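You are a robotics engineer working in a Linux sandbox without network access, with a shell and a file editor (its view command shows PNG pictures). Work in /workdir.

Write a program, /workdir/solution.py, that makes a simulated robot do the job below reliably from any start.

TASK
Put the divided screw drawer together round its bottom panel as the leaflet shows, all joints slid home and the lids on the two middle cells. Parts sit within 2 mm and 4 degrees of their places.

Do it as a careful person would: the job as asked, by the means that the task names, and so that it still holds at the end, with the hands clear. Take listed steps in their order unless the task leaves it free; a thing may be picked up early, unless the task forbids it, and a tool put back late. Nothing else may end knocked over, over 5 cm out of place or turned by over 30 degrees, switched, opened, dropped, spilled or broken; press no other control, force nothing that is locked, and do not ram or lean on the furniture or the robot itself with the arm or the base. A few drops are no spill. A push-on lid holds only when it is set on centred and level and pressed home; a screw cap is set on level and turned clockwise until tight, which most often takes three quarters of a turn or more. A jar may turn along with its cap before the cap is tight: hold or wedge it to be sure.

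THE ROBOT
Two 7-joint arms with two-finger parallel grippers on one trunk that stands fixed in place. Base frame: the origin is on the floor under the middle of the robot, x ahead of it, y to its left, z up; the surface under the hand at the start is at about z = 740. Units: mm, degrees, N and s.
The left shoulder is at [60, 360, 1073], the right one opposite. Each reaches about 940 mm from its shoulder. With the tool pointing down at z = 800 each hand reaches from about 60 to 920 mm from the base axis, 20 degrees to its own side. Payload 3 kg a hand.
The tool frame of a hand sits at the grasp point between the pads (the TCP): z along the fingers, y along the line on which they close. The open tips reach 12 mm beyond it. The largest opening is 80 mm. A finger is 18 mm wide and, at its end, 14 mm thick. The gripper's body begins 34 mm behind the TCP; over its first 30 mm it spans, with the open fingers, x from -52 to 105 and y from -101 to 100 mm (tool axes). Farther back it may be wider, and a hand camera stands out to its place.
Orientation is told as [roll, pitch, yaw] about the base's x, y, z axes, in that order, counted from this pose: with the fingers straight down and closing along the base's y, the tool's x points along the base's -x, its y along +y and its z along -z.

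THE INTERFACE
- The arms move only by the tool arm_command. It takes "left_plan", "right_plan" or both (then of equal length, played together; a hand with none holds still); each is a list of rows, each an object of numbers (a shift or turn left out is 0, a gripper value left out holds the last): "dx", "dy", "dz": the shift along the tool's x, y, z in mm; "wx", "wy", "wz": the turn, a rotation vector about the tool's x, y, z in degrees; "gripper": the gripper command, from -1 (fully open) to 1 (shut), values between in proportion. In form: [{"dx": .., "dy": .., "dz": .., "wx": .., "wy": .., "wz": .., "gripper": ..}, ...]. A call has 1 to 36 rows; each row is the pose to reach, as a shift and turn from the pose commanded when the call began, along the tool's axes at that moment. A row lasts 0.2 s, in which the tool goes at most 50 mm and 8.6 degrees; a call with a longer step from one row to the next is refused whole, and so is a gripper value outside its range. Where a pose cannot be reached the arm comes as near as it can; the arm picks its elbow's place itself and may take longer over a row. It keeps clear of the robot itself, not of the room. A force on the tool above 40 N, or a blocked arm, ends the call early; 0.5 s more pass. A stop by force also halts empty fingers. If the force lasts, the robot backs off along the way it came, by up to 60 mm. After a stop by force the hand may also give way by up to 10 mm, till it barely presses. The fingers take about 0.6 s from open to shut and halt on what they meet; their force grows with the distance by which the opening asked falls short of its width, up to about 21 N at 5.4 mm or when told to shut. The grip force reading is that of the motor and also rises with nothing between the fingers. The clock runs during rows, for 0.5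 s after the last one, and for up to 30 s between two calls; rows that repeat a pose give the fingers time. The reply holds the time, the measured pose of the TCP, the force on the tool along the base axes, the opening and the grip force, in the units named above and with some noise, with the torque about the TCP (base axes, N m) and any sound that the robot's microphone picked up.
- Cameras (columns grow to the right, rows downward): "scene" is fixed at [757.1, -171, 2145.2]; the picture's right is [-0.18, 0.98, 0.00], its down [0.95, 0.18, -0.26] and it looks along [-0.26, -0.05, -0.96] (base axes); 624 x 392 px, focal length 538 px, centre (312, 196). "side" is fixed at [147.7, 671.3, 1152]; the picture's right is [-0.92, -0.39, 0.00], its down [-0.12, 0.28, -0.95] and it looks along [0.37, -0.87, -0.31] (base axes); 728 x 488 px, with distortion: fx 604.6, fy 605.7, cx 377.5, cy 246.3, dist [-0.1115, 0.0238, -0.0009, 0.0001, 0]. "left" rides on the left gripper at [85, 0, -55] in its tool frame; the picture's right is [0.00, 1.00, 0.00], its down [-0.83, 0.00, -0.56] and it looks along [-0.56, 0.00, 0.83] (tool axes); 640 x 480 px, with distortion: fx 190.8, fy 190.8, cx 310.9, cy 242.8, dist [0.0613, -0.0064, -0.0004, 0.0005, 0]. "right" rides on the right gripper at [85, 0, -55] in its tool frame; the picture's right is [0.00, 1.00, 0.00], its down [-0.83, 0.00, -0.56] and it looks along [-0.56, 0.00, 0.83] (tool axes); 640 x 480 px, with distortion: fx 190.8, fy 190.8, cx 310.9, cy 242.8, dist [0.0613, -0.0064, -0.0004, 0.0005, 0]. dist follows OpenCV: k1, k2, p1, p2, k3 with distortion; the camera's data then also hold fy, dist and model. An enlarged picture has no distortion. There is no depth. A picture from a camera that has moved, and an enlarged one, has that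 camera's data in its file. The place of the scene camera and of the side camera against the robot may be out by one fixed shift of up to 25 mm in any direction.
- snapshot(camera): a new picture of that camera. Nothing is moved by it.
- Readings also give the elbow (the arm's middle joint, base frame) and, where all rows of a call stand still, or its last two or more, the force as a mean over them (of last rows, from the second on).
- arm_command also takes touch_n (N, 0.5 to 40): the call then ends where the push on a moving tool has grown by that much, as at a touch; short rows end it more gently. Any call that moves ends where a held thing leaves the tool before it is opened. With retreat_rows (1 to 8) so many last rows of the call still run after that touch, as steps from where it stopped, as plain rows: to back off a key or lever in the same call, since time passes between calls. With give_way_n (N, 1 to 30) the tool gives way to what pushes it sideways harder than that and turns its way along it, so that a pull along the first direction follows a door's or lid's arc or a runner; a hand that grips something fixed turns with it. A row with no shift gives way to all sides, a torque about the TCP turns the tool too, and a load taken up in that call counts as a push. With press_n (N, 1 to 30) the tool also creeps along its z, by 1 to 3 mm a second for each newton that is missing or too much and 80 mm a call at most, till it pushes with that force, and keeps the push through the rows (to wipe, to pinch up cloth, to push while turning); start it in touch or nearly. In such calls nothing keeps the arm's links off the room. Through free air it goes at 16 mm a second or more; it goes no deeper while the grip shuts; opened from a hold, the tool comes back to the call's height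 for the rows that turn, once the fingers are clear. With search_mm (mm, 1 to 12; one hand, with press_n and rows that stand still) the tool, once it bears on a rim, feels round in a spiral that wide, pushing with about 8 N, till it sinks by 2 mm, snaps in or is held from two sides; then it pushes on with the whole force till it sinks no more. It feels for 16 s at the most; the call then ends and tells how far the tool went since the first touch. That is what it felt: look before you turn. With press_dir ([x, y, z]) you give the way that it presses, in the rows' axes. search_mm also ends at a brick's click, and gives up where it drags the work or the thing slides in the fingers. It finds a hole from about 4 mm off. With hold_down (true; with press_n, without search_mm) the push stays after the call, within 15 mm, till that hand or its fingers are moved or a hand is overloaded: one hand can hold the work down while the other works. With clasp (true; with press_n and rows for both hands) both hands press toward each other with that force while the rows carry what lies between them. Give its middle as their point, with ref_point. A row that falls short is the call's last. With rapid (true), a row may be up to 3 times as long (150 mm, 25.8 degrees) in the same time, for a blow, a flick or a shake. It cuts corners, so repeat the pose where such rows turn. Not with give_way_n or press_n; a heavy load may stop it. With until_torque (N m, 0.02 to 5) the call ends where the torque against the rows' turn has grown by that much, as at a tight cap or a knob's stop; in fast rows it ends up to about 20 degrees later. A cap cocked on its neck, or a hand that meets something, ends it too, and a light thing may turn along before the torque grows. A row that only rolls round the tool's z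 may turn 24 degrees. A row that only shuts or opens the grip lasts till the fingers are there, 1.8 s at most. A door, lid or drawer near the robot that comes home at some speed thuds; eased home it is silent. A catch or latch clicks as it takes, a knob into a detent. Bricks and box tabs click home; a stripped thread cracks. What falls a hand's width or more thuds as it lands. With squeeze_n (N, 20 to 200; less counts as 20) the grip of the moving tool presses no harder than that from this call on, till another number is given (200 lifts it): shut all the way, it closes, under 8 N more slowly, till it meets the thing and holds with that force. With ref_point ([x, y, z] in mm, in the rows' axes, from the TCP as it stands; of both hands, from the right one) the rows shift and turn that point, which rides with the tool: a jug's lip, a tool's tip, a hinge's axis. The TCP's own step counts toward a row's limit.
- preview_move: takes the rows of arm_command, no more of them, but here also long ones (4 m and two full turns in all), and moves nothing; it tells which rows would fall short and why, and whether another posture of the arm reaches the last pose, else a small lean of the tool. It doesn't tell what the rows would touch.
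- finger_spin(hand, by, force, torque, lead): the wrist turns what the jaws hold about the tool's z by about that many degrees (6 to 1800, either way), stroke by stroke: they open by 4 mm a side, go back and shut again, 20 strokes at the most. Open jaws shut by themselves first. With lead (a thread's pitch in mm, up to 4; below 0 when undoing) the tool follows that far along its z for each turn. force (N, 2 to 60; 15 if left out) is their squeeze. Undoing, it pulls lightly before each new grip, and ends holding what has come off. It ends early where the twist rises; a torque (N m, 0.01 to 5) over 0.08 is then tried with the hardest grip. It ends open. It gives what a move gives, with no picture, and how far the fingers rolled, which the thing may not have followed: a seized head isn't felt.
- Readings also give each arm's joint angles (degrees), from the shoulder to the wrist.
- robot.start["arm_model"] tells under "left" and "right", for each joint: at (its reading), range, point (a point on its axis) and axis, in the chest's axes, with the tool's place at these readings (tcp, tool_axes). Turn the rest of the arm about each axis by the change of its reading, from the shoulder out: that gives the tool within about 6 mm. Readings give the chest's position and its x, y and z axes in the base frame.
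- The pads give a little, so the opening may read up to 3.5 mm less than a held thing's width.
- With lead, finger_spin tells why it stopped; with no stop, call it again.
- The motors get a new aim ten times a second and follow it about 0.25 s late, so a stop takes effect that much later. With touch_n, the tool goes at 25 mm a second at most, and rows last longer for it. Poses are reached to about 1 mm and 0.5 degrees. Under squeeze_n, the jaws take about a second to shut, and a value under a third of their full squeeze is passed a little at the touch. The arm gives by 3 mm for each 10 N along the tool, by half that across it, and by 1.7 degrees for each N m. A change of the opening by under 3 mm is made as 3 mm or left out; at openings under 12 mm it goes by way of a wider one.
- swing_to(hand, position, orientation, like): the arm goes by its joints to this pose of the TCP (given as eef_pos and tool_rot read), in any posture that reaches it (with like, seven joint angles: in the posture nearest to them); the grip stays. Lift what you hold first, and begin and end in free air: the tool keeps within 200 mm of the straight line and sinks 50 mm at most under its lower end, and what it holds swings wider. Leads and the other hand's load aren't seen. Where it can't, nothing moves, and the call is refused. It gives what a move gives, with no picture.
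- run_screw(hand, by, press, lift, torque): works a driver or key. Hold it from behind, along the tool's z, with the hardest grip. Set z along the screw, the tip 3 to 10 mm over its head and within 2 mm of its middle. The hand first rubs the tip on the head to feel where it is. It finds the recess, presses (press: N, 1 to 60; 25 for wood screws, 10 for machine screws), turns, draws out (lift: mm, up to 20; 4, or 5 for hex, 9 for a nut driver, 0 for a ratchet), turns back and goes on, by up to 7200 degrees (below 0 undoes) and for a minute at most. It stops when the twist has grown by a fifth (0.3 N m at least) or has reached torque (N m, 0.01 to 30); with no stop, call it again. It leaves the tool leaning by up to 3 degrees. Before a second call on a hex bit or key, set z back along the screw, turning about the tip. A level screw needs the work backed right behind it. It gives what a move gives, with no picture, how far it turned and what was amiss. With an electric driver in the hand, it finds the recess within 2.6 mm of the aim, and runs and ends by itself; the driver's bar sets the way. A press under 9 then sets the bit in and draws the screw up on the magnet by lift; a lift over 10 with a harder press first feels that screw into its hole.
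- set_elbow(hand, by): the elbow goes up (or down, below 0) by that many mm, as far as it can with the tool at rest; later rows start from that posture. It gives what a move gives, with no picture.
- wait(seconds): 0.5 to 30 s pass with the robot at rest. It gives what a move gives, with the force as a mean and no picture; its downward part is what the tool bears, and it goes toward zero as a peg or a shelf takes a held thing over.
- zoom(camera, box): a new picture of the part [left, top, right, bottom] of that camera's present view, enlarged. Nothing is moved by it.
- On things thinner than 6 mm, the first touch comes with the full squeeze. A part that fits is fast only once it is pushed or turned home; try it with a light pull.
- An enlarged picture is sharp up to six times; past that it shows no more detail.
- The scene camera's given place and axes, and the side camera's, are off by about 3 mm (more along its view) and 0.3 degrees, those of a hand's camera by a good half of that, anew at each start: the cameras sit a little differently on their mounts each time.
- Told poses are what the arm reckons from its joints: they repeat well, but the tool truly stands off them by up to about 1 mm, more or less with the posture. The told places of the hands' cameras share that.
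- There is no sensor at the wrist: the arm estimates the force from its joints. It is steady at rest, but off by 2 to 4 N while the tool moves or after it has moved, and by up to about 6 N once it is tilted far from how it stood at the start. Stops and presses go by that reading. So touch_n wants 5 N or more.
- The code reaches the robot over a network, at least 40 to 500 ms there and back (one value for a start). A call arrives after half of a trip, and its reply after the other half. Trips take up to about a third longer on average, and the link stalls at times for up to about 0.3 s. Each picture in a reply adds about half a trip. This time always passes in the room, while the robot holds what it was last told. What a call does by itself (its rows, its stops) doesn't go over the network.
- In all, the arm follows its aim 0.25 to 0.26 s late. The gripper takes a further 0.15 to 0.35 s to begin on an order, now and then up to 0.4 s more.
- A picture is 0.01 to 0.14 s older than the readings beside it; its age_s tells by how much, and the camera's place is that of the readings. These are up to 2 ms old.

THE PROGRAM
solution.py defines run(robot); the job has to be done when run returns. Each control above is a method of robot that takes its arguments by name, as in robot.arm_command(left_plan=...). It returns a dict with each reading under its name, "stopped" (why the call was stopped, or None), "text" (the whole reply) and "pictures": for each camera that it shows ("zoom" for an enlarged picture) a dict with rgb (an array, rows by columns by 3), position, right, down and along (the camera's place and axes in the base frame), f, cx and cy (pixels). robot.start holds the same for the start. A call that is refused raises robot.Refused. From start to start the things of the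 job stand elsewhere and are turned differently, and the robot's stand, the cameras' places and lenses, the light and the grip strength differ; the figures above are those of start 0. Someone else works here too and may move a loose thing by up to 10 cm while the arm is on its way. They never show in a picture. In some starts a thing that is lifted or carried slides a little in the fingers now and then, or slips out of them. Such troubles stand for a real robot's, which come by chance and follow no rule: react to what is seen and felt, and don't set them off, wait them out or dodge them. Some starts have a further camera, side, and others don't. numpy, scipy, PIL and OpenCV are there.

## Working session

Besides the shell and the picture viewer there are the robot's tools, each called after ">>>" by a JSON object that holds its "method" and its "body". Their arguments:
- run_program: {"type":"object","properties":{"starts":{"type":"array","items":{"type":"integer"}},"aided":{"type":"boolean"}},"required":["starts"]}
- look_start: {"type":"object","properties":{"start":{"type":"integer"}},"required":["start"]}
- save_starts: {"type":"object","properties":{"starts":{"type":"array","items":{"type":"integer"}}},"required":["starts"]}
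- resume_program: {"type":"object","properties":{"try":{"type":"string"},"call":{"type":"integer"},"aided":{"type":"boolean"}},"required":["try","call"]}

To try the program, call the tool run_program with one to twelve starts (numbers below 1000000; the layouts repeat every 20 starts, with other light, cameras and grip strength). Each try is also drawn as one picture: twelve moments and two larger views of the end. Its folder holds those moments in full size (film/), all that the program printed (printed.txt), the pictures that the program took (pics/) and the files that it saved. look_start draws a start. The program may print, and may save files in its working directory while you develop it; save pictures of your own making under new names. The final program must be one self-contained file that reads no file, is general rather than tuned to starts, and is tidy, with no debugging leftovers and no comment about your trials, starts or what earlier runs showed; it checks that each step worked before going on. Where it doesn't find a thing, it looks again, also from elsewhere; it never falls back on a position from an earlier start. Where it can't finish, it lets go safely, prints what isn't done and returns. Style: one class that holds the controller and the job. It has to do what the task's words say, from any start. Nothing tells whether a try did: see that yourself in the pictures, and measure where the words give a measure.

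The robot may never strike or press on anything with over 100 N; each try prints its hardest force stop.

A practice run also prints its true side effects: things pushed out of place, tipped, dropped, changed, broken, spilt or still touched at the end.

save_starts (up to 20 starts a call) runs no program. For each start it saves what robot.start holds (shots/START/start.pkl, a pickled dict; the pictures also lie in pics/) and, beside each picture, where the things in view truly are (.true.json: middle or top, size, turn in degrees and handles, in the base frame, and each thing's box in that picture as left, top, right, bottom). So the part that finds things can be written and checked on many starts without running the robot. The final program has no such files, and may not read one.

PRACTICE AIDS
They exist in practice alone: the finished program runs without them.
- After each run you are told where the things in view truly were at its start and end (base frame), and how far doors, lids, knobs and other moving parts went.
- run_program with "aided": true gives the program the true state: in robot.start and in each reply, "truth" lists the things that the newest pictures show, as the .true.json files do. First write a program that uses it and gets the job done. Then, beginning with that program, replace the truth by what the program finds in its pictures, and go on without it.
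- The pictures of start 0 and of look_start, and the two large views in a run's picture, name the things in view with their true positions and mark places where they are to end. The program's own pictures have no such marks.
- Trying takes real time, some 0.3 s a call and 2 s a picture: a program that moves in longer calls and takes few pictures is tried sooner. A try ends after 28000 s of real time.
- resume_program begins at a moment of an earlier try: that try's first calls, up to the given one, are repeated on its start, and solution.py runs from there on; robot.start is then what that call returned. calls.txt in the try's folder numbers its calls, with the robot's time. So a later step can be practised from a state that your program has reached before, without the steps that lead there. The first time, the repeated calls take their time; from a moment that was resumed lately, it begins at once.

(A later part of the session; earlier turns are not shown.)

```bash
cd /workdir && cat dev/src/c_plan.py
```

```text
# ---------------------------------------------------------------- the leaflet

def leaflet():
    """The steps in their order. A step's place is given in the panel's frame; each of its joints is a point and a
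    direction in which the part has to agree with one that is already there."""
    X, Y = (1, 0), (0, 1)
    steps = []

    def add(name, kind, x, y, z, yaw, joints):
        steps.append(Record(name=name, kind=kind, place=pose(x, y, z - 3, yaw), joints=joints))

    def both(*ends):
        return [(owner, point, way) for owner, point in ends for way in (X, Y)]

    add("front", "front", 0, -84.5, 36, 0, both(("panel", (-107, -81)), ("panel", (107, -81))))
    for name, s in (("left side", -1), ("right side", 1)):
        add(name, "side", 109 * s, 0, 36, 90 * s, both(("front", (109 * s, -80))) + [("front", (109 * s, 80), X)])
    add("back", "back", 0, 84.5, 36, 180, both(("left side", (-109, 80)), ("right side", (109, 80))))
    for i in (-1, 0, 1):
        add(f"short divider {i + 2}", "short", 53 * i, 0, 29, 90,
            both(("front", (53 * i, -78)), ("back", (53 * i, 78))))
    for i, y in enumerate((-26.5, 26.5)):
        add(f"long divider {i + 1}", "long", 0, y, 29, 0, both(("left side", (-105, y)), ("right side", (105, y))))
    for i, x in enumerate((-26.5, 26.5)):
        add(f"lid {i + 1}", "lid", x, 0, 57.5, 0,
            [(f"short divider {i + 1 + k}", (x, y), X) for k in (0, 1) for y in (-20, 20)]
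            + [(f"long divider {1 + k}", (x + dx, 0), Y) for k in (0, 1) for dx in (-20, 20)])
    return steps


STEPS = leaflet()
PLACES = {"panel": np.eye(4), **{step.name: step.place for step in STEPS}}
THICKNESS = {"front": 16, "back": 16, "side": 12, "short": 6, "long": 6, "lid": 13}
SYMMETRY = {"short": 180, "long": 180, "panel": 180, "lid": 90}

# Where the fingers take a part, in its own frame: along it and above its middle.
GRIPS = {"front": (0, 26), "back": (0, 26), "side": (10, 26), "short": (10, 17), "long": (34, 17), "lid": (0, 12)}

# How far above its place a part is when its joints first meet, and when the last of them has begun.
ENTRY = {"front": (7, 7), "back": (72, 69), "side": (72, 63), "short": (66, 66), "long": (66, 66), "lid": (7, 7)}
WALLS = "front", "left side", "right side", "back"

# A little to the safe side of edges that have no lead-in, along and through the part.
BIAS = {"front": (0, -0.6), "back": (0, -0.3), "left side": (-0.3, 0), "right side": (0.3, 0)}

# Where to try next when a part does not go in: along it, through it and turned.
ACROSS = [(0, y, yaw) for y, yaw in ((0, 0), (0, 0), (0.45, 0), (-0.45, 0), (0, 0.3), (0, -0.3), (0.8, 0), (-0.8, 0))]
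TRIES = {"front": [(0, 0, 0)], "side": ACROSS, "short": ACROSS, "long": ACROSS,
         "back": [(x, y, 0) for y in (0, -0.5) for x in (0, 0.45, -0.45, 0)],
         "lid": [(0, 0, 0)] * 2 + [(r * np.cos(a), r * np.sin(a), 0) for r in (0.6, 1.1) for a in np.arange(6) * 2.1 + r]}

# How closely a part is lined up: through it, and how many times that along it.
SLACK = {"front": (0.3, 1.2), "back": (0.3, 1.2), "side": (0.3, 1.2), "short": (0.2, 3), "long": (0.2, 3), "lid": (0.3, 1)}


def place_of(kind):
    return next(step.place for step in STEPS if step.kind == kind)


def joint_target(step, built):
    """The pose that best meets the step's joints as the built parts really stand."""
    frames = {name: levelled(built[name].T @ inv(PLACES[name]), TABLE + 3) for name, _, _ in step.joints}
    frame = frames[step.joints[0][0]]
    rows, gaps = [], []
    for name, (x, y), (u, v) in step.joints:
        there = apply(inv(frame) @ frames[name], (x, y, 0))
        rows.append((u, v, np.radians(x * v - y * u)))
        gaps.append((there[0] - x) * u + (there[1] - y) * v)
    shift = np.linalg.lstsq(np.array(rows, float), np.array(gaps), rcond=None)[0]
    return frame @ pose(shift[0], shift[1], 0, shift[2]) @ step.place, np.abs(np.array(rows) @ shift - gaps).max()


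def end_errors(part, place):
    """Where the two ends of the part's underside are, seen from where they should be."""
    x, _, z = part.shape.half
    ends = np.array([(-x, 0, -z), (x, 0, -z)])
    return apply(inv(place) @ part.T, ends) - ends


# ---------------------------------------------------------------- reach

REACH = 310.0, 785.0
WRIST_MIDDLE = {"left": -45.0, "right": 45.0}
WRIST_RANGE = 164.0
PARK = {"left": pose(400, 560, 1060) @ DOWN, "right": pose(400, -600, 1060) @ DOWN}

# Where the hands look from: first the whole mat, then the same from other sides.
SURVEYS = ([("left", 420, 240, 1080, 0), ("left", 560, 20, 1080, 0),
            ("right", 560, -260, 1080, 0), ("right", 420, -520, 1080, 0)],
           [("right", 620, -520, 1040, 70), ("right", 400, -200, 1000, 0),
            ("left", 400, 0, 1000, 0), ("left", 620, 240, 1040, -70)])


def heading(tool):
    """The tool's turn about the vertical, and the lean that remains."""
    x, y, z, w = Rotation.from_matrix((tool @ DOWN)[:3, :3]).as_quat()
    yaw = np.degrees(2 * np.arctan2(z, w))
    return yaw, to_step(pose(yaw=-yaw) @ tool @ DOWN)[3:]


def bearing(hand, tool):
    x, y = tool[:2, 3] - SHOULDER[hand]
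    return np.degrees(np.arctan2(y, x))


def wrist_turn(hand, tool):
    """How far the last joint is from the middle of its range."""
    return wrap(heading(tool)[0] - bearing(hand, tool) - WRIST_MIDDLE[hand])


def stretch(hand, tool):
    """The level distance from the shoulder to the wrist."""
    return np.linalg.norm(apply(tool, (0, 0, -200))[:2] - SHOULDER[hand])


def within_reach(hand, point, margin=20.0):
    """The point, drawn towards the shoulder or pushed from it as far as the arm needs."""
    out = np.asarray(point[:2]) - SHOULDER[hand]
    return SHOULDER[hand] + unit(out) * np.clip(np.linalg.norm(out), REACH[0] + 2 * margin, REACH[1] - margin)


def straight(hand, start, end, shift, turn):
    """Poses on the straight way between two tool poses; the wrist turns the way that its range allows."""
    yaws = [wrist_turn(hand, T) + bearing(hand, T) + WRIST_MIDDLE[hand] for T in (start, end)]
    if abs(wrap(yaws[1] - yaws[0])) < 12:
        yaws[1] = yaws[0] + wrap(yaws[1] - yaws[0])
    a, b = (np.r_[T[:3, 3], yaw, heading(T)[1]] for T, yaw in zip((start, end), yaws))
    count = int(np.ceil(max(np.linalg.norm(b[:3] - a[:3]) / shift, np.linalg.norm(b[3:] - a[3:]) / turn, 0.5)))
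    return [pose(*q[:4]) @ to_pose(np.r_[0, 0, 0, q[4:]]) @ DOWN for q in np.linspace(a, b, count + 1)[1:]]


@cache
def grips_for(kind):
    """The ways to hold a part, each with its cost: the part's pose in the tool's frame."""
    along, up = GRIPS[kind]
    if kind == "lid":
        return [(2 * lean + flip % 90, inv(pose(0, 0, up + lean / 10, flip, lean) @ DOWN))
                for flip in range(0, 360, 45) for lean in (0, 15, 28)]
    return [(3 * abs(aside), inv(pose(yaw=flip) @ pose(-along - aside, 0, up) @ DOWN))
            for flip in (0, 180) for aside in ((0, 45) if kind == "long" else (0, 25))]


def carries(part, end, heights):
    """The hands and grips that can take the part to a pose, each with a cost for its discomfort."""
    options, kind = [], part.kind
    fingers = hand_points(THICKNESS[kind] + 16)
    for cost, grip in grips_for(kind):
        taking = part.T @ inv(grip)
        if not above(heights, apply(taking, fingers)):
            continue
        for hand, turn in product(SHOULDER, range(0, 360, SYMMETRY.get(kind, 360))):
            tools = taking, end @ pose(yaw=turn) @ inv(grip)
            spans = np.array([stretch(hand, T) for T in tools])
            strain = np.maximum(REACH[0] - spans, 0).sum() + 3 * np.maximum(spans - REACH[1], 0).sum()
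            if strain < 55:
                twist = [abs(wrist_turn(hand, T)) for T in tools]
                if max(twist) < WRIST_RANGE - 6:
                    comfort = cost + 4 * strain + max(twist) + 0.2 * sum(twist) + 0.4 * spans.sum()
                    options.append(Record(cost=comfort, hand=hand, part=part, grip=grip, turn=turn, tools=tools))
    return options


# ---------------------------------------------------------------- room to build

def spread_out(sites, points):
    """The points as they lie for each site (x, y, yaw)."""
    turn = np.exp(1j * np.radians(sites[:, 2:]))
    flat = (points[:, 0] + 1j * points[:, 1]) * turn + sites[:, :1] + 1j * sites[:, 1:2]
    return np.stack([flat.real, flat.imag, np.broadcast_to(points[:, 2], flat.shape)], -1)


def site_of(T):
    return np.array([T[0, 3], T[1, 3], yaw_of(T)])


PUSH_COST = 100.0
RELAY_COST = 250.0


def site_costs(sites, ground, mat, things):
    """How unfit each site is for building. It needs room round the drawer and round the hands at its walls, and
    every board's place has to lie within reach, best that of a hand that can also fetch the board."""
    outline = border((-127, -92.5), (127, 92.5), TABLE + 1)
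    hands = [apply(raised(PLACES[name], TABLE + 3) @ pose(0, 0, 26, flip) @ DOWN, hand_points(26))
             for name in WALLS for flip in (0, 180)]
    costs = np.where(mat[map_cells(spread_out(sites, outline))].all(1), 0.0, np.inf)
    for step in STEPS:
        spans = np.linalg.norm(spread_out(sites, step.place[None, :3, 3])[..., :2] - list(SHOULDER.values()), axis=2)
        excess = np.maximum(np.maximum(REACH[0] + 30 - spans, spans - REACH[1] + 30), 0)
        strain = np.where(excess < 45, excess ** 2 / 20, np.inf)
        parts = [t for t in things if t.kind == step.kind]
        for t in parts:
            remote = np.linalg.norm(t.T[:2, 3] - list(SHOULDER.values()), axis=1) > REACH[1]
            costs += (strain + RELAY_COST * remote).min(1) / len(parts)
    for margin, penalty in ((5, np.inf), (12, 50), (20, 30)):
        heights = height_map(ground, [t for t in things if t.kind != "front"], margin)
        for points in [outline] + hands:
            live = np.nonzero(np.isfinite(costs))[0]
            costs[live[~above(heights, spread_out(sites[live], points))]] += penalty / (1 if points is outline else 8)
    return costs


def line_of_force(depth, width, bend):
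    """How far aside from its middle the panel has to be pushed to turn by `bend` degrees a millimetre."""
    x, y = np.array(list(product((-depth, depth), (-width, width)))).T
    vx, vy = unit(np.c_[1 - np.radians(bend) * y, np.radians(bend) * x]).T
    return (y * vx - x * vy).mean() / vx.mean()


@cache
def ways_to_push():
    """Pushes with the open fingertips on an edge of the panel, in the panel's frame. The panel runs square to
    that edge, on a curve whose line of force passes between the fingers or through one of them."""
    ways = []
    for side, share in product(range(4), (0, -0.55, 0.55, -1, 1)):
        depth, width = SHAPES["panel"].half[[side % 2, 1 - side % 2]]
        bend = share * width / 300
        line = line_of_force(depth, width, bend)
        edge, half_turn = pose(yaw=90 * side), pose(yaw=10 * bend)
        stances = [(25, pose(-54, line, 12, flip)) for flip in (-90, 90)]
        for (lean, flip), (cost, middle) in product(((0, 0), (0, 180), (16, 180), (30, 0)), (
                (0, np.clip(line, 53 - width, width - 53)), (25, line - 47), (25, line + 47))):
            stances.append((cost + lean / 2, pose(-lean / 10, middle, -lean / 60, 0, lean) @ pose(-9, 0, 12, flip)))
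        for cost, stance in stances:
            tool = edge @ pose(-depth, 0, -1.9) @ stance @ DOWN
            ways.append(Record(tool=tool, approach=pose(*(-9 * edge[:3, 0])) @ tool,
                               stride=edge @ half_turn @ pose(20) @ half_turn @ inv(edge),
                               cost=PUSH_COST + 12 * abs(share) + cost))
    return ways


def try_push(sites, way, high, low):
    """For each site and each number of strides for which a push is possible: the site's number, the hand's,
    the strides, and the site that is reached. The hand has to stay above `high` and the panel above `low`."""
    rim = border((-107.5, -81), (107.5, 81), TABLE + 3, 25)
    numbers, able, rows = np.arange(len(sites)), np.ones((len(sites), 2), bool), []
    for strides in range(8):
        tool = raised(way.tool if strides else way.approach, TABLE + 3)
        if strides:
            sites = np.c_[spread_out(sites, way.stride[None, :3, 3])[:, 0, :2], sites[:, 2] + yaw_of(way.stride)]
        out = spread_out(sites, apply(tool, [(0, 0, -200)]))[..., :2] - list(SHOULDER.values())
        span = np.linalg.norm(out, axis=2)
        twist = sites[:, 2:] + heading(tool)[0] - np.degrees(np.arctan2(out[..., 1], out[..., 0]))
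        able &= (span > REACH[0]) & (span < REACH[1] + 8) & (np.abs(wrap(twist - list(WRIST_MIDDLE.values()))) < 145)
        free = able.any(1)
        free[free] = above(high, spread_out(sites[free], apply(tool, hand_points(80))), -0.7)
        if strides:
            free[free] = above(low, spread_out(sites[free], rim))
            rows.append(np.c_[numbers, np.where(able, span, np.inf).argmin(1), np.full(len(sites), strides), sites][free])
        numbers, able, sites = numbers[free], able[free], sites[free]
    return np.concatenate(rows)


def plan_pushes(start, ground, mat, things, barred=()):
    """The pushes, if any are worth it, that bring the panel to a good site; None if there is no way.
    The first push is none of the barred ways."""
    ways = ways_to_push()
    high = height_map(ground, things, 7)
    low = np.where(mat, height_map(ground, [t for t in things if bottom_of(t) < TABLE + 7], 3), np.inf)
    sites, costs, plans, visited = site_of(start)[None], np.zeros(1), [()], np.zeros(0)
    least, best = np.inf, None
    for depth in range(6):
        totals = costs + site_costs(sites, ground, mat, things)
        if totals.min() < least:
            least, best = totals.min(), plans[totals.argmin()]
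        if least < costs.min() + PUSH_COST + 20 or depth == 5:
            break
        tried = [(n, try_push(sites, way, high, low)) for n, way in enumerate(ways) if depth or n not in barred]
        rows = np.concatenate([np.c_[np.full(len(r), n), r, costs[r[:, 0].astype(int)] + ways[n].cost + 2 * r[:, 2]]
                               for n, r in tried])
        rows = rows[np.argsort(rows[:, 7])]
        cells, first = np.unique(np.rint(np.c_[rows[:, 4:6] / 14, rows[:, 6] % 180 / 7]) @ (1e6, 1e3, 1), return_index=True)
        rows, visited = rows[first[~np.isin(cells, visited)]], np.r_[visited, cells]
        if not len(rows):
            break
        plans = [plans[parent] + ((n, hand, strides),) for n, parent, hand, strides in rows[:, :4].astype(int)]
        sites, costs = rows[:, 4:7], rows[:, 7]
    if best is None:
        return None
    pushes = []
    for n, hand, strides in best:
        panels = np.array([start @ np.linalg.matrix_power(ways[n].stride, k) for k in range(strides + 1)])
        tools = np.array([start @ ways[n].approach, *(panels[1:] @ ways[n].tool)])
        pushes.append(Record(way=n, hand=list(SHOULDER)[hand], tools=tools, panels=panels))
        start = panels[-1]
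    return pushes


def drawer_at(T):
    return [thing(step.kind, T @ step.place) for step in STEPS[:4]] + [thing("panel", T)]


def sweep(pushes):
    """The heights that the panel and the low parts of the hands take up on their way."""
    heights = np.full(MAP_SHAPE, TABLE, np.float32)
    for push in pushes:
        points = np.concatenate([apply(T, SHAPES["panel"].corners) for T in push.panels]
                                + [apply(T, hand_points(80)) for T in push.tools])
        heights[footprint(points[points[:, 2] < TABLE + 32])] = TABLE + 1
    return widened(heights, 10)


def awkwardness(T, things, ground):
    """How hard it is for the hands to bring the walls to a panel at this pose."""
    return sum(min([option.cost for t in things if t.kind == step.kind for option in carries(t, T @ step.place, ground)],
                   default=5000) for step in STEPS[:4])


def free_spots(part, heights, mat):
    """Places on the mat where the part can stand, those with room round them and near it first."""
    room = CELL * cv2.distanceTransform((mat & (heights <= TABLE)).astype(np.uint8), cv2.DIST_L2, 5)
    sites = np.array(list(product(range(240, 860, 20), range(-800, 500, 20), range(0, 360, 45))), float)
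    sites[:, 2] += yaw_of(part.T)
    half = part.shape.half
    clear = room[map_cells(spread_out(sites, border(-half[:2], half[:2], 0, 15)))].min(1)
    cost = np.linalg.norm(sites[:, :2] - part.T[:2, 3], axis=1) - 4 * np.minimum(clear, 80)
    order = np.argsort(cost + np.abs(wrap(sites[:, 2] - yaw_of(part.T))))
    return [pose(x, y, TABLE + half[2], yaw) for x, y, yaw in sites[order[clear[order] > 25]][:2400:6]]
```

```bash
cd /workdir && sed -n 1,330p dev/src/d_job.py
```

```text
class Trouble(Exception):
    """A step did not go as planned."""


class Unseen(Trouble):
    """The pictures do not show the part in the fingers."""


class DrawerJob:
    CRUISE = 915.0
    SCATTER = np.array([0.45, 0.45, 0.45, 0.2, 0.2, 0.2])

    def __init__(self, robot):
        self.robot = robot
        self.tool, self.gap, self.force = {}, {}, {}
        self.held = None
        self.read(robot.start)
        self.aim = dict(self.tool)
        self.doubt = {h: np.diag(self.SCATTER ** 2) for h in SHOULDER}
        self.lens = {h: self.view_of(h, robot.start["pictures"][h], np.eye(4)) for h in SHOULDER}
        self.mount = {h: np.eye(4) for h in SHOULDER}
        self.ground = np.full(MAP_SHAPE, TABLE, np.float32)
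        self.calibrated = set()
        self.mat = None
        self.racks = [rack(kind) for kind in RACKS]
        self.built = {"panel": thing("panel", pose(z=TABLE + 3))}
        self.things = [self.built["panel"], *sum(self.racks, [])] + [thing("lid", pose(z=TABLE + 12.5)) for _ in range(2)]

    def log(self, *words):
        pass

    # ------------------------------------------------------------ moving

    def read(self, reply):
        for h in SHOULDER:
            roll, pitch, yaw = reply[h + "_tool_rot"]
            self.tool[h] = pose(*reply[h + "_eef_pos"], yaw, pitch, roll) @ DOWN
            self.gap[h] = reply[h + "_finger_gap"]
            self.force[h] = np.array(reply[h + "_contact_force"])
        if self.held:
            self.held.part.T = self.tool[self.held.hand] @ self.held.grip

    def load(self, hand):
        return np.linalg.norm(self.force[hand])

    def rows(self, hand, poses, opening=None):
        back = inv(self.aim[hand])
        rows = [dict(zip(("dx", "dy", "dz", "wx", "wy", "wz"), map(float, to_step(back @ T)))) for T in poses]
        if opening is not None:
            rows[0]["gripper"] = float(np.clip(1 - opening / 40, -1, 1))
        return {hand + "_plan": rows}

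    def follow(self, hand, planned, doubt):
        """Keeps track of the commanded pose, from which all rows count but which no reading tells."""
        carry = adjoint(inv(planned) @ self.aim[hand])
        spread = carry @ self.doubt[hand] @ carry.T + np.diag((doubt * self.SCATTER) ** 2)
        scatter = self.SCATTER * max(self.load(hand) - 4, 1)
        gain = spread @ inv(spread + np.diag(scatter ** 2))
        miss = to_step(inv(planned) @ self.tool[hand])
        self.aim[hand], self.doubt[hand] = planned @ to_pose(gain @ miss), spread - gain @ spread
        self.log("miss", miss)

    def play(self, hand, poses, opening=None, **options):
        """Runs the tool through the poses and tells whether a touch ended that early."""
        for first in range(0, len(poses), 36):
            part, start = poses[first:first + 36], self.aim[hand]
            reply = self.robot.arm_command(**self.rows(hand, part, opening), **options)
            self.read(reply)
            stop, end = reply["stopped"] or "", part[-1].copy()
            touched = "on the row's line" in stop
            if touched:
                way = unit((end - start)[:3, 3])
                end[:3, 3] = start[:3, 3] + way * (way @ (self.tool[hand] - start)[:3, 3])
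            if touched or "press_n" in options:
                self.follow(hand, end, np.array([1, 1, 2 if touched else 8, 0.3, 0.3, 0.3]))
            elif stop or (np.linalg.norm((end - self.tool[hand])[:3, 3]) > 9 and self.load(hand) < 10):
                stop = stop or "the arm does not reach that far"
                self.aim[hand] = self.tool[hand]
                self.follow(hand, self.tool[hand], 3)
            else:
                self.follow(hand, end, 0.1)
            if self.held and self.held.hand == hand and opening is None and self.gap[hand] < 2:
                self.held = None
                raise Trouble("the part slipped out of the fingers")
            if stop and "touch_n" not in options:
                raise Trouble(stop)
            if stop:
                return True
        return False

    def move(self, hand, target, opening=None, shift=35.0, **options):
        return self.play(hand, straight(hand, self.aim[hand], target, shift, 7.5), opening, **options)

    def shift(self, hand, by, pace, **options):
        return self.move(hand, pose(*by) @ self.aim[hand], shift=pace, **options)

    def grip(self, hand, opening):
        self.play(hand, [self.aim[hand]] * 2, opening)

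    def rise(self, hand, z, opening=None):
        if self.aim[hand][2, 3] < z - 1:
            self.move(hand, raised(self.aim[hand], z - self.aim[hand][2, 3]), opening, 20.0)

    def travel(self, hand, target, opening=None):
        """Goes up, over and down to the target, with the other hand out of the way."""
        self.park(OTHER[hand])
        self.rise(hand, self.CRUISE)
        self.move(hand, raised(target, max(self.CRUISE - target[2, 3], 0)), opening)
        if target[2, 3] < self.CRUISE:
            self.move(hand, target, shift=20.0)

    def reaches(self, hand, tools):
        """Whether the arm can visit these poses one after the other."""
        self.park(OTHER[hand])
        poses = [self.aim[hand]]
        for T in tools:
            over = raised(T, max(self.CRUISE - T[2, 3], 0))
            poses += straight(hand, poses[-1], over, 150.0, 30.0) + [T, over]
        return not self.robot.preview_move(**self.rows(hand, poses[1:37])).get(hand + " hand would fall short")

    def park(self, hand):
        if np.linalg.norm((self.aim[hand] - PARK[hand])[:3, 3]) > 20:
            self.rise(hand, 980.0)
            self.move(hand, PARK[hand], shift=45.0)

    # ------------------------------------------------------------ looking

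    def view_of(self, hand, picture, mount):
        view = make_view(picture, hand, self.tool[hand], self.gap[hand])
        view.camera = view.told @ mount
        return view

    def look(self, hand, points=None):
        """A picture from the hand's camera, enlarged to the points if any are given."""
        if points is None:
            return self.view_of(hand, self.robot.snapshot(camera=hand)["pictures"][hand], self.mount[hand])
        lens = self.lens[hand]
        size = np.array(lens.image.shape[1::-1], float)
        uv = np.clip(project(lens, apply(lens.tool @ inv(self.tool[hand]), points)), 0, size * (1, 0.85))
        span = size * np.clip((1.06 * np.ptp(uv, axis=0) + 12) / size, 1 / 6, 1).max()
        corner = np.clip((uv.min(0) + uv.max(0) - span) / 2, 0, size - span)
        reply = self.robot.zoom(camera=hand, box=[float(v) for v in (*corner, *(corner + span))])
        return self.view_of(hand, reply["pictures"]["zoom"], self.mount[hand])

    def others(self, *things):
        return without(self.things, things)

    def near(self, part):
        """The things that reach high enough and close enough to hide some of the part."""
        low = bottom_of(part)
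        return [t for t in self.others(part) if t.T[2, 3] + t.shape.half[2] > low + 3
                and np.linalg.norm((t.T - part.T)[:2, 3]) < 200]

    def refit(self, views, things, least=0.5, **options):
        """Moves the things, as one, to where the pictures show them, if they do."""
        result = fit(views, things, self.others(*things), **options)
        self.log("fit", [t.kind for t in things], result)
        if result.support >= least:
            for t in things:
                t.T = result.motion @ t.T
        return result.support >= least

    def survey(self):
        """Looks over the whole mat, and again from elsewhere if need be, until everything is accounted for."""
        views = []
        for spots in SURVEYS:
            for hand, x, y, z, yaw in spots:
                self.travel(hand, pose(x, y, z, yaw) @ DOWN)
                views.append(self.look(hand))
            missing = self.recognise(views)
            if not missing:
                self.ground = ground_of(views, self.things, self.mat)
                return
        raise Trouble("not found: " + ", ".join(t.kind for t in missing))

    def recognise(self, views):
        """Confirms or finds the drawer, the stands with their boards and the loose parts; gives what is missing."""
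        plans = cache(lambda z: plan_view(views, z))
        self.mat = mat_of(plans(TABLE))
        groups = [list(self.built.values())] + self.racks
        groups += [[t] for t in self.others(*sum(groups, []), self.held and self.held.part)]
        moved = [group for group in groups if not self.refit(views, group, 0.62, window=(5, 5, 0, 0, 0, 3))]
        for group in moved:
            home = inv(levelled(group[0].T, 0))
            for t in group:
                t.T = home @ t.T
        return [group[0] for group in moved if not self.search(views, plans, group)]

    def search(self, views, plans, group):
        """Searches the mat for a group of things that stands at the origin, and moves it to where it is found."""
        lead, others = group[0], self.others(*group)
        period = SYMMETRY.get(lead.kind, 360) if len(group) == 1 else 360
        allowed = self.mat & (height_map(self.ground, others, 0) <= TABLE + 6)
        results = []
        for score, T in scan(plans, group, allowed, np.arange(0, period, 9 if lead.kind == "lid" else 3), 4):
            result = fit(views, [thing(t.kind, T @ t.T) for t in group], others, window=(5, 5, 0, 0, 0, 4))
            results.append((result.support * min(result.seen / 80, 1) + 0.3 * score, result.motion @ T))
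        merit, T = max(results, key=lambda result: result[0], default=(0, None))
        self.log("search", lead.kind, [round(float(r[0]), 2) for r in results], T)
        if merit > 0.95:
            for t in group:
                t.T = T @ t.T
        return merit > 0.95

    def calibrate(self, hand):
        """Finds how the hand's camera truly sits, from pictures of the panel at several turns of the wrist."""
        panel = self.built["panel"]
        x, y = within_reach(hand, panel.T[:2, 3])
        middle = bearing(hand, pose(x, y))
        views = []
        for turn, aside, z in ((-80, 0, 930), (0, -110, 960), (0, 110, 960), (80, 0, 930), (0, 0, self.CRUISE)):
            self.travel(hand, pose(x, y, z, middle) @ pose(0, aside, 0, turn) @ DOWN, 80)
            views.append(self.look(hand, apply(panel.T, 1.05 * panel.shape.corners)))
        result = fit_mount(views, panel, self.others(panel))
        self.log("mount", hand, result, to_step(result.mount))
        if not result or result.support < 0.6:
            raise Trouble("the panel is not where it was")
        self.mount[hand], panel.T = result.mount, result.T
        self.calibrated.add(hand)

    def look_at_drawer(self, hand):
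        """Measures each built part in two pictures from above, and gives its ends' errors against its place."""
        parts, views = list(self.built.values()), []
        middle = pose(*self.frame()[:2, 3], 960, yaw_of(self.frame()))
        middle = min((middle @ pose(yaw=k) for k in range(0, 360, 90)), key=lambda T: abs(wrist_turn(hand, T @ DOWN)))
        for x, y in ((5, -55), (85, 55)):
            tool = middle @ pose(x, y) @ DOWN
            tool[:2, 3] = within_reach(hand, tool[:2, 3])
            self.travel(hand, tool, 80)
            views.append(self.look(hand, np.concatenate([apply(t.T, 1.04 * t.shape.corners[1::2]) for t in parts])))
        self.refit(views, parts, window=(3, 3, 0, 0, 0, 1.5))
        seen = {}
        for name, t in self.built.items():
            if name == "panel" or name in WALLS:
                sigma = (1, 1, 0, 0, 0, 0.7) if name == "panel" else (1, 1, 1, 0, 0.5, 0.7)
                seen[name] = self.refit(views, [t], sigma=sigma, window=(1.5, 1.5, 0, 0, 0, 1))
            else:
                t.T = self.frame() @ PLACES[name]
                sigma = (0.7, 0.7, 1.5, 2, 2, 1) if t.kind == "lid" else (0.15, 0.7, 1.5, 0, 0.7, 0.4)
                seen[name] = self.refit(views, [t], sigma=sigma, window=(0, 1, 4, 0, 0, 0))
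        errors = {name: end_errors(t, self.frame() @ PLACES[name]) for name, t in self.built.items() if seen[name]}
        for name, t in self.built.items():
            self.log("   ", name, errors[name].ravel() if seen[name] else "unseen")
            t.T = levelled(t.T, TABLE + 3 + PLACES[name][2, 3])
        return errors

    def frame(self):
        """The drawer's frame: the panel's, or the middle of the walls once they hide its edges."""
        if "back" not in self.built:
            return self.built["panel"].T
        panel = self.built["panel"].T
        steps = [to_step(inv(panel) @ self.built[name].T @ inv(PLACES[name])) for name in WALLS]
        return levelled(panel @ to_pose(np.mean(steps, 0)), TABLE + 3)

    # ------------------------------------------------------------ picking up

    def choose_carry(self, parts, place):
        """The most comfortable way, if there is one, to take one of the parts to the place."""
        options = [option for part in parts
                   for option in carries(part, place, height_map(self.ground, self.others(part)))]
        options.sort(key=lambda option: option.cost)
        return next((option for option in options[:10] if self.reaches(option.hand, option.tools)), None)

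    def pick(self, carry):
        hand, part, grip = carry.hand, carry.part, carry.grip
        opening = THICKNESS[part.kind] + 16
        over = raised(part.T @ inv(grip), 125)
        if part.kind != "lid":
            over = over @ pose(part.shape.half[0] - 112 + grip[0, 3])
            over[:2, 3] = within_reach(hand, over[:2, 3], 0)
        self.travel(hand, over, opening)
        view = self.look(hand, apply(part.T, part.shape.corners[1::2] + np.sign(part.shape.corners[1::2]) * (6, 6, 0)))
        if not self.refit([view], [part], window=(5, 5, 0, 0, 0, 2.5)):
            raise Trouble("the part is not where it was")
        self.move(hand, raised(part.T @ inv(grip), 45), shift=25.0)
        if self.move(hand, part.T @ inv(grip), shift=5.0, touch_n=12):
            raise Trouble("the fingers met something on their way down")
        self.grip(hand, 0)
        if abs(self.gap[hand] - THICKNESS[part.kind] + 0.5) > 3:
            raise Trouble("the fingers did not close on the part")
        self.hold(carry)
        self.racks = [without(group, [part]) for group in self.racks]
        self.shift(hand, (0, 0, 24), 6.0)

    def hold(self, carry):
        """Notes how the part sits in the fingers, which have centred it and, if it is a board, squared it."""
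        hand, part, grip = carry.hand, carry.part, carry.grip
        off = to_step(inv(self.tool[hand]) @ part.T @ inv(grip))
        off[[1] if part.kind == "lid" else [1, 3, 5]] = 0
        self.held = Record(hand=hand, part=part, grip=to_pose(off) @ grip, turn=carry.turn, meant=grip, merit=1.0)

    def close_look(self):
        """Measures how the part sits in the fingers; the pictures also show what lies below it. A fit that is
        worse than the last one means that the part has slid, and it is then searched for more widely."""
        held = self.held
        hand, part, tool = held.hand, held.part, self.tool[held.hand]
        if part.kind == "lid":
            spans, sigma = [((45, -36, 20), (-20, 36, 10))], (3, 1, 3, 1.5, 3, 3)
        else:
            spans, sigma = [((99, 0, -6), (40, 0, -6)), ((60, 0, -6), (-90, 0, -6))], (3, 0.7, 3, 0, 2, 0.4)
        views = [self.look(hand, apply(tool, span)) for span in spans]
        options = dict(kind=part.kind, others=self.near(part), frame=tool, top_only=False)
        result = fit_from([part.T], views, sigma=sigma, **options)
        self.log("fit", result)
        if result.merit < held.merit - 0.06:
            starts = [tool @ pose(x, 0, z, 0, pitch) @ held.grip
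                      for x, z, pitch in product((0, -5, 5), (1, -4, 6, 11), (0, -6, 6))]
            wider = fit_from(starts, views, sigma=np.multiply(sigma, (3, 1.5, 3, 1, 3, 1)),
                             window=(3, 1.5, 3, 0, 3, 0), **options)
            self.log("wider", wider)
            result = wider if wider.merit > result.merit + 0.03 else result
        if result.support < 0.5:
            raise Unseen("the part in the fingers is not seen")
        part.T, held.grip, held.merit = result.T, inv(tool) @ result.T, result.merit
        self.log("in hand", to_step(held.grip @ inv(held.meant)))
        return views

    # ------------------------------------------------------------ fitting

    def misfit(self, place):
        """Where the held part's two lower corners are, seen from where they should be."""
        return end_errors(self.held.part, place)

    def height(self, place):
        """How far above its place the held part is where the fingers have it."""
        return self.tool[self.held.hand][2, 3] - apply(place @ inv(self.held.grip), (0, 0, 0))[2]

    def align(self, place, slack, along=3.0):
```

```bash
cd /workdir && sed -n 331,700p dev/src/d_job.py; cat dev/harness.py
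```

```text
        """Brings the held part to the place. The arm ends each approach a little off, so it approaches anew
        until the readings are good: first in turn, then in position. Along the part the slack is wider."""
        hand, length = self.held.hand, 2 * self.held.part.shape.half[0]
        nudge = np.zeros(4)

        def goal(away):
            x, y, z, yaw = nudge + away
            return place @ pose(x, y, z, yaw) @ inv(self.held.grip)

        self.move(hand, goal(np.zeros(4)), shift=4.0)
        for attempt in range(12):
            a, b = self.misfit(place)
            if abs(b[1] - a[1]) < slack * (1 + attempt / 8):
                break
            nudge[3] -= np.degrees((b[1] - a[1]) / length) / (attempt + 3)
            self.play(hand, [goal(np.array([0, 0, 0, (-1) ** attempt * (1.2 + 0.17 * attempt)]))] * 2
                      + [goal(np.zeros(4))])
        for attempt in range(16):
            off = self.misfit(place).mean(0)
            if np.hypot(off[0] / along, off[1]) < 0.6 * slack * (1 + attempt / 8):
                break
            nudge[:2] -= off[:2] / (attempt + 3)
            away = goal(np.zeros(4))
            away[:2, 3] += (2.3 + 0.13 * attempt) * (-1) ** np.array([attempt, attempt // 2])
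            self.play(hand, [away] * 2 + [goal(np.zeros(4))])
        self.log("aligned", self.misfit(place).ravel())

    def sight(self, step, rough=False):
        """Measures the held part and the drawer below it, and gives the part's place in its joints."""
        views = self.close_look()
        if step.kind == "lid":
            views = [self.look(self.held.hand, apply(self.frame(), list(product((-85, 85), (-60, 60), (55,)))))]
        parts = list(self.built.values())
        heights = [t.T[2, 3] for t in parts]
        if not self.refit(views, parts, sigma=(2, 2, 0.5, 0, 0, 1), window=(3, 3, 0, 0, 0, 1.5) if rough else (0,) * 6):
            raise Trouble("the drawer is not where it was")
        for name in () if rough else sorted({name for name, _, _ in step.joints}):
            self.refit(views, [self.built[name]], sigma=(0.15, 0.15, 0, 0, 0, 0.07))
        for t, z in zip(parts, heights):
            t.T = levelled(t.T, z)
        target, strain = joint_target(step, self.built)
        self.log("target", target, "strain", strain)
        return target

    def insert(self, step):
        """Starts the held part into its joints and slides it home, trying a little aside each time that it jams."""
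        hand, (first, last) = self.held.hand, ENTRY[step.kind]
        turned = pose(yaw=self.held.turn)
        self.travel(hand, raised(joint_target(step, self.built)[0] @ turned, first + 22) @ inv(self.held.grip))
        target = self.sight(step, rough=True)
        for x, y, yaw in TRIES[step.kind]:
            self.move(hand, raised(target @ turned, first + 4) @ inv(self.held.grip), shift=10.0)
            target = self.sight(step)
            start = target @ pose(*BIAS.get(step.name, (0, 0))) @ pose(x, y, 0, yaw) @ turned
            self.align(raised(start, first + 2.5), *SLACK[step.kind])
            if (step.kind == "front" or self.enter(start, last)) and self.slide_home(step, target @ turned):
                return
            self.shift(hand, (0, 0, first + 4 - self.misfit(start)[:, 2].min()), 4.0)
        raise Trouble("it does not go into its joints")

    def enter(self, place, last):
        """Lowers the part a little way into its joints, and tells whether both ends went along."""
        self.shift(self.held.hand, (0, 0, last - 4.5 - self.misfit(place)[:, 2].mean()), 1.5, touch_n=14)
        self.close_look()
        self.log("ENTRY", self.misfit(place).ravel() - (0, 0, last, 0, 0, last))
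        return self.misfit(place)[:, 2].max() < last - 1.5

    def slide_home(self, step, place):
        """Lowers the started part and tells whether it stands. A wall's foot has to pass the edge of the panel."""
        hand = self.held.hand
        outward = -place[:3, 1]
        for attempt in range(4):
            if step.name in WALLS:
                self.shift(hand, (0, 0, 9 - self.misfit(place)[:, 2].min()), 5.0, touch_n=14)
                inward = self.misfit(self.built["panel"].T @ step.place)[:, 1].max()
                self.log("inward", inward)
                if inward > 0.1 - 0.7 * attempt and self.height(place) < 14:
                    self.shift(hand, outward * (1.0 if attempt else inward + 0.5), 1.0)
            elif attempt:
                self.shift(hand, (0, 0, 3), 2.0)
            self.shift(hand, (0, 0, -5 - self.height(place)), 2.5, touch_n=10 + 2 * attempt)
            if step.kind not in ("short", "long") or self.height(place) > 1.8:
                self.close_look()
            self.log("DOWN", self.misfit(place).ravel(), self.height(place))
            if self.height(place) < 1.8:
                return True
            if np.ptp(self.misfit(place)[:, 2]) > 6:
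                break
        return False

    def draw_up(self, place):
        """Slides the standing wall in the fingers to the place."""
        hand = self.held.hand
        self.shift(hand, (0, 0, 1.2 + (self.tool[hand] - self.aim[hand])[2, 3]), 2.0)
        for _ in range(3):
            off = place[:3, :2] @ self.misfit(place).mean(0)[:2]
            if np.abs(off).max() < 0.55:
                break
            self.shift(hand, -off, 1.0)
        self.shift(hand, (0, 0, -1.2), 2.0)
        self.log("DRAWN", self.misfit(place).ravel())

    def let_go(self):
        hand, part = self.held.hand, self.held.part
        self.held = None
        self.grip(hand, THICKNESS[part.kind] + 10)
        self.shift(hand, (0, 0, 40), 10.0)

    def put_down(self, spot):
        """Stands the held part on the mat."""
        hand, part = self.held.hand, self.held.part
        self.travel(hand, raised(spot, 25) @ inv(self.held.grip))
        with suppress(Unseen):
            self.close_look()
        self.move(hand, raised(spot, 20) @ inv(self.held.grip), shift=5.0, touch_n=8)
        self.shift(hand, (0, 0, -35), 3.0, touch_n=7)
        self.let_go()
        part.T = levelled(part.T, spot[2, 3])

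    def free_spots(self, part, place, taken):
        """Spots off what is taken, from which the part can later be carried to its place."""
        heights = height_map(taken, self.others(part), 0)
        return (spot for spot in free_spots(part, heights, self.mat) if carries(thing(part.kind, spot), place, heights))

    def set_aside(self, part, place, taken):
        for spot in self.free_spots(part, place, taken):
            carry = self.choose_carry([part], spot)
            if carry:
                self.pick(carry)
                return self.put_down(spot @ pose(yaw=carry.turn))
        raise Trouble(f"no hand can move the {part.kind}")

    def unload(self):
        """Stands what is in the fingers, if anything, on the mat and well away from the drawer."""
        if self.held:
            hand, part, back = self.held.hand, self.held.part, inv(self.held.grip)
            self.rise(hand, self.CRUISE)
            for spot in self.free_spots(part, self.frame() @ place_of(part.kind), self.workplace(70)):
                tool = spot @ back
                if abs(wrist_turn(hand, tool)) < 150 and REACH[0] < stretch(hand, tool) < REACH[1]:
                    return self.put_down(spot)
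            raise Trouble(f"there is no room for the {part.kind}")

    # ------------------------------------------------------------ making room

    def workplace(self, margin):
        """The ground, with the finished drawer and a margin round it."""
        return np.maximum(self.ground, height_map(np.zeros_like(self.ground), drawer_at(self.frame()), margin))

    def make_room(self):
        """Pushes the panel to where there is room for the walls and the hands reach, and clears away what hinders."""
        panel, barred = self.built["panel"], set()
        lids = [t for t in self.things if t.kind == "lid"]
        for attempt in range(20):
            fixed = self.others(panel, *lids)
            pushes = plan_pushes(panel.T, self.ground, self.mat, fixed, barred)
            self.log("PUSHES", None if pushes is None else [(p.hand, p.way, site_of(p.panels[-1]).round()) for p in pushes])
            if pushes is None or (attempt > 10 and len(pushes) > 2):
                self.clear_wall()
                continue
            site = pushes[-1].panels[-1] if pushes else panel.T
            taken = np.maximum(height_map(self.ground, drawer_at(site), 6), sweep(pushes))
            for lid in lids:
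                if ((taken[footprint(apply(lid.T, lid.shape.corners))] > TABLE).any()
                        or not carries(lid, site @ place_of("lid"), height_map(taken, fixed, 0))):
                    self.unload()
                    self.set_aside(lid, site @ place_of("lid"), taken)
            if not pushes:
                panel.T = min((panel.T, panel.T @ pose(yaw=180)), key=lambda T: awkwardness(T, fixed, self.ground))
                return
            if self.held:
                self.unload()
            elif self.push(pushes[0]):
                barred = set()
            else:
                barred.add(pushes[0].way)
        raise Trouble("the panel does not go where there is room")

    def clear_wall(self):
        """Takes the wall that is nearest to the panel out of its stand."""
        walls = [t for group in self.racks for t in group if t.kind in ("front", "back", "side")]
        if not walls:
            raise Trouble("there is no room round the panel")
        wall = min(walls, key=lambda t: np.linalg.norm((t.T - self.frame())[:2, 3]))
        self.unload()
        self.set_aside(wall, self.frame() @ place_of(wall.kind), self.workplace(110))

    def push(self, push):
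        """Tells whether the fingers got down beside the panel to push it."""
        hand, panel = push.hand, self.built["panel"]
        if not self.reaches(hand, push.tools[[0, -1]]):
            return False
        self.travel(hand, raised(push.tools[0], 110), 80)
        self.find_panel(hand, (4, 4, 0, 0, 0, 2))
        tools = panel.T @ inv(push.panels[0]) @ push.tools
        self.move(hand, raised(tools[0], 100), shift=15.0)
        self.move(hand, tools[0], shift=5.0, touch_n=10)
        down = (self.tool[hand] - tools[0])[2, 3] < 2
        if down:
            self.play(hand, [T for a, b in zip(tools, tools[1:]) for T in straight(hand, a, b, 5.0, 5.0)], touch_n=15)
            panel.T = levelled(self.tool[hand] @ inv(push.tools[1]) @ push.panels[1], TABLE + 3)
            self.move(hand, self.aim[hand] @ inv(push.tools[1]) @ push.panels[1] @ inv(push.panels[0]) @ push.tools[0])
        self.rise(hand, self.CRUISE)
        self.log("PUSHED", panel.T)
        self.find_panel(hand, (12, 12, 0, 0, 0, 8))
        self.log("PUSHED", panel.T)
        return down

    def find_panel(self, hand, window):
        panel = self.built["panel"]
        if not self.refit([self.look(hand, apply(panel.T, 1.2 * panel.shape.corners))], [panel], 0.6, window=window):
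            raise Trouble("the panel is not where it was")

    # ------------------------------------------------------------ the job

    def prepare(self):
        if self.mat is None:
            self.survey()
        for hand in sorted(set(SHOULDER) - self.calibrated):
            self.calibrate(hand)
        self.make_room()

    def fetch(self, step):
        place = joint_target(step, self.built)[0]
        if self.held and not self.reaches(self.held.hand, [place @ pose(yaw=self.held.turn) @ inv(self.held.grip)]):
            self.unload()
        if self.held:
            return
        parts = [t for t in self.others(*self.built.values()) if t.kind == step.kind]
        carry = self.choose_carry(parts, place)
        if not carry:
            self.set_aside(parts[0], place, self.workplace(15))
            carry = self.choose_carry(parts, place)
        if not carry:
            raise Trouble("no hand reaches both the part and its place")
        self.pick(carry)

    def add(self, step):
        """Does one step of the leaflet and checks it."""
        self.log("=====", step.name)
        if self.held and self.held.part.kind != step.kind:
            self.unload()
        if len(self.built) == 1:
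            self.prepare()
        self.fetch(step)
        held = self.held
        self.insert(step)
        if step.name in WALLS:
            owner = "panel" if step.name == "front" else "front"
            self.draw_up(self.built[owner].T @ inv(PLACES[owner]) @ step.place)
        self.let_go()
        held.part.T = levelled(held.part.T @ pose(yaw=-held.turn), TABLE + 3 + step.place[2, 3])
        self.built[step.name] = held.part
        if step.name in self.inspect(held.hand):
            del self.built[step.name]
            raise Trouble("it does not sit in its place")

    def inspect(self, hand):
        """Presses down what stands proud, and names the parts that are still not in their places."""
        for last in (False, False, True):
            errors = self.look_at_drawer(hand)
            proud = [name for name, ends in errors.items() if ends[:, 2].max() > 1.5]
            if last or not proud:
                break
            self.press_down(proud[0], errors[proud[0]])
        return [name for name in list(self.built)[1:]
                if name not in errors or np.abs(errors[name]).max() > 2.3]

    def press_down(self, name, ends):
        part = self.built[name]
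        x, _, z = part.shape.half
        along = 0 if part.kind == "lid" else np.clip(np.ptp(ends[:, 2]), 0, 2) * 0.3 * x * np.sign(ends[1, 2] - ends[0, 2])
        tools = [part.T @ pose(along, 0, z + 12, turn) @ DOWN for turn in (0, 180)]
        hand, tool = min(product(SHOULDER, tools), key=lambda pair: stretch(*pair) + abs(wrist_turn(*pair)))
        self.log("NOTE press", name)
        self.travel(hand, raised(tool, ends[:, 2].max() + 15), 0)
        self.move(hand, raised(tool, -6), shift=3.0, touch_n=15)
        self.rise(hand, self.CRUISE)

    def recover(self):
        """Gets the hands up and finds out anew where everything is."""
        for hand in SHOULDER:
            holding = self.held and self.held.hand == hand
            self.rise(hand, self.CRUISE, None if holding else max(self.gap[hand], 24))
        self.survey()

    def persist(self, step):
        for attempt in range(6):
            try:
                if attempt:
                    self.recover()
                return self.add(step)
            except (Trouble, self.robot.Refused) as trouble:
                print(f"{step.name}: {trouble}")
                self.log("TROUBLE", trouble)
        raise Trouble("no more tries")

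    def withdraw(self):
        """Stands a part that is still in the fingers on the mat, and takes both hands away."""
        with suppress(Trouble, self.robot.Refused):
            self.unload()
        for hand in SHOULDER:
            with suppress(Trouble, self.robot.Refused):
                self.park(hand)

    def work(self):
        try:
            for step in STEPS:
                self.persist(step)
            faults = self.inspect(min(SHOULDER, key=lambda hand: stretch(hand, self.frame() @ DOWN)))
        except (Trouble, self.robot.Refused):
            faults = [step.name for step in STEPS if step.name not in self.built]
        self.withdraw()
        print("Not done: " + ", ".join(faults) if faults else "The drawer is put together.")


def run(robot):
    DrawerJob(robot).work()
import sys,pickle,time; sys.path.insert(0,'/workdir/dev')
from dbg import *
class Spy:
    def __init__(s,robot,job): s._r=robot; s._j=job; s.start=robot.start; s.Refused=robot.Refused; s.n=0
    def __getattr__(s,name):
        f=getattr(s._r,name)
        def call(**k):
            r=f(**k); s.n+=1; j=s._j
            if r.get('truth'): j.truth=r['truth']
            if 'left_eef_pos' in r:
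                h='left' if 'left_plan' in k else 'right' if 'right_plan' in k else k.get('hand','right')
                j.out('   #%d %s %s t%.0f'%(s.n,name[:5],h[0],r['clock']),r[h+'_eef_pos'],r[h+'_tool_rot'],'F',r[h+'_contact_force'],'T',r[h+'_ft_torque'],'g',r[h+'_finger_gap'],{a:b for a,b in k.items() if 'plan' not in a and a!='hand'} or '',(r['stopped'] or '')[:100],r.get('heard',''),'' if r['text'].startswith(('clock','stopped')) else r['text'].split('clock')[0][:300])
                j.last=r
            return r
        return call
class Dev(DrawerJob):
    def __init__(s,robot):
        s.f=open('log.txt','w'); s.truth=robot.start.get('truth'); s.nv=0
        if not all(h in robot.start.get('pictures',{}) for h in SHOULDER):
            robot.start['pictures']={h:robot.snapshot(camera=h)['pictures'][h] for h in SHOULDER}
        DrawerJob.__init__(s,Spy(robot,s))
    def out(s,*a): print(*a,file=s.f,flush=True)
    def log(s,*a):
        w=[]
        for x in a:
            if isinstance(x,Record) and hasattr(x,'support'): w.append('sup %.2f m%.2f n%d step %s sd %s'%(x.support,x.merit,x.seen,x.step,x.spread))
            elif isinstance(x,np.ndarray) and x.shape==(4,4): w.append(fmt(x))
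            elif isinstance(x,float): w.append('%.2f'%x)
            else: w.append(x)
        s.out(*w)
    def look(s,hand,points=None):
        v=DrawerJob.look(s,hand,points); n=s.robot.n
        d=dict(vars(v)); d['image']=None
        pickle.dump((d,[(t.kind,t.T) for t in s.things],s.truth,None if not s.held else (s.held.hand,s.held.part.kind,s.held.grip)),open('v%03d.pkl'%n,'wb'))
        s.out('   #%d view %s f%.0f'%(n,hand,v.f))
        return v

def restore(j,run,n,names):
    """state of an earlier try at view n"""
    for k in [k for k in view_numbers(run) if k<=n]:
        d,things,tr,held=pickle.load(open(f'{run}/v{k:03d}.pkl','rb'))
        j.mount[d['hand']]=inv(d['told'])@d['camera']
    j.things=[thing(k,T) for k,T in things]; P=[t for t in j.things if t.kind=='panel'][0]; j.built={'panel':P}
    for st in STEPS[:names]:
        j.built[st.name]=min([t for t in j.things if t.kind==st.kind],key=lambda t:np.linalg.norm((t.T-P.T@st.place)[:3,3]))
```

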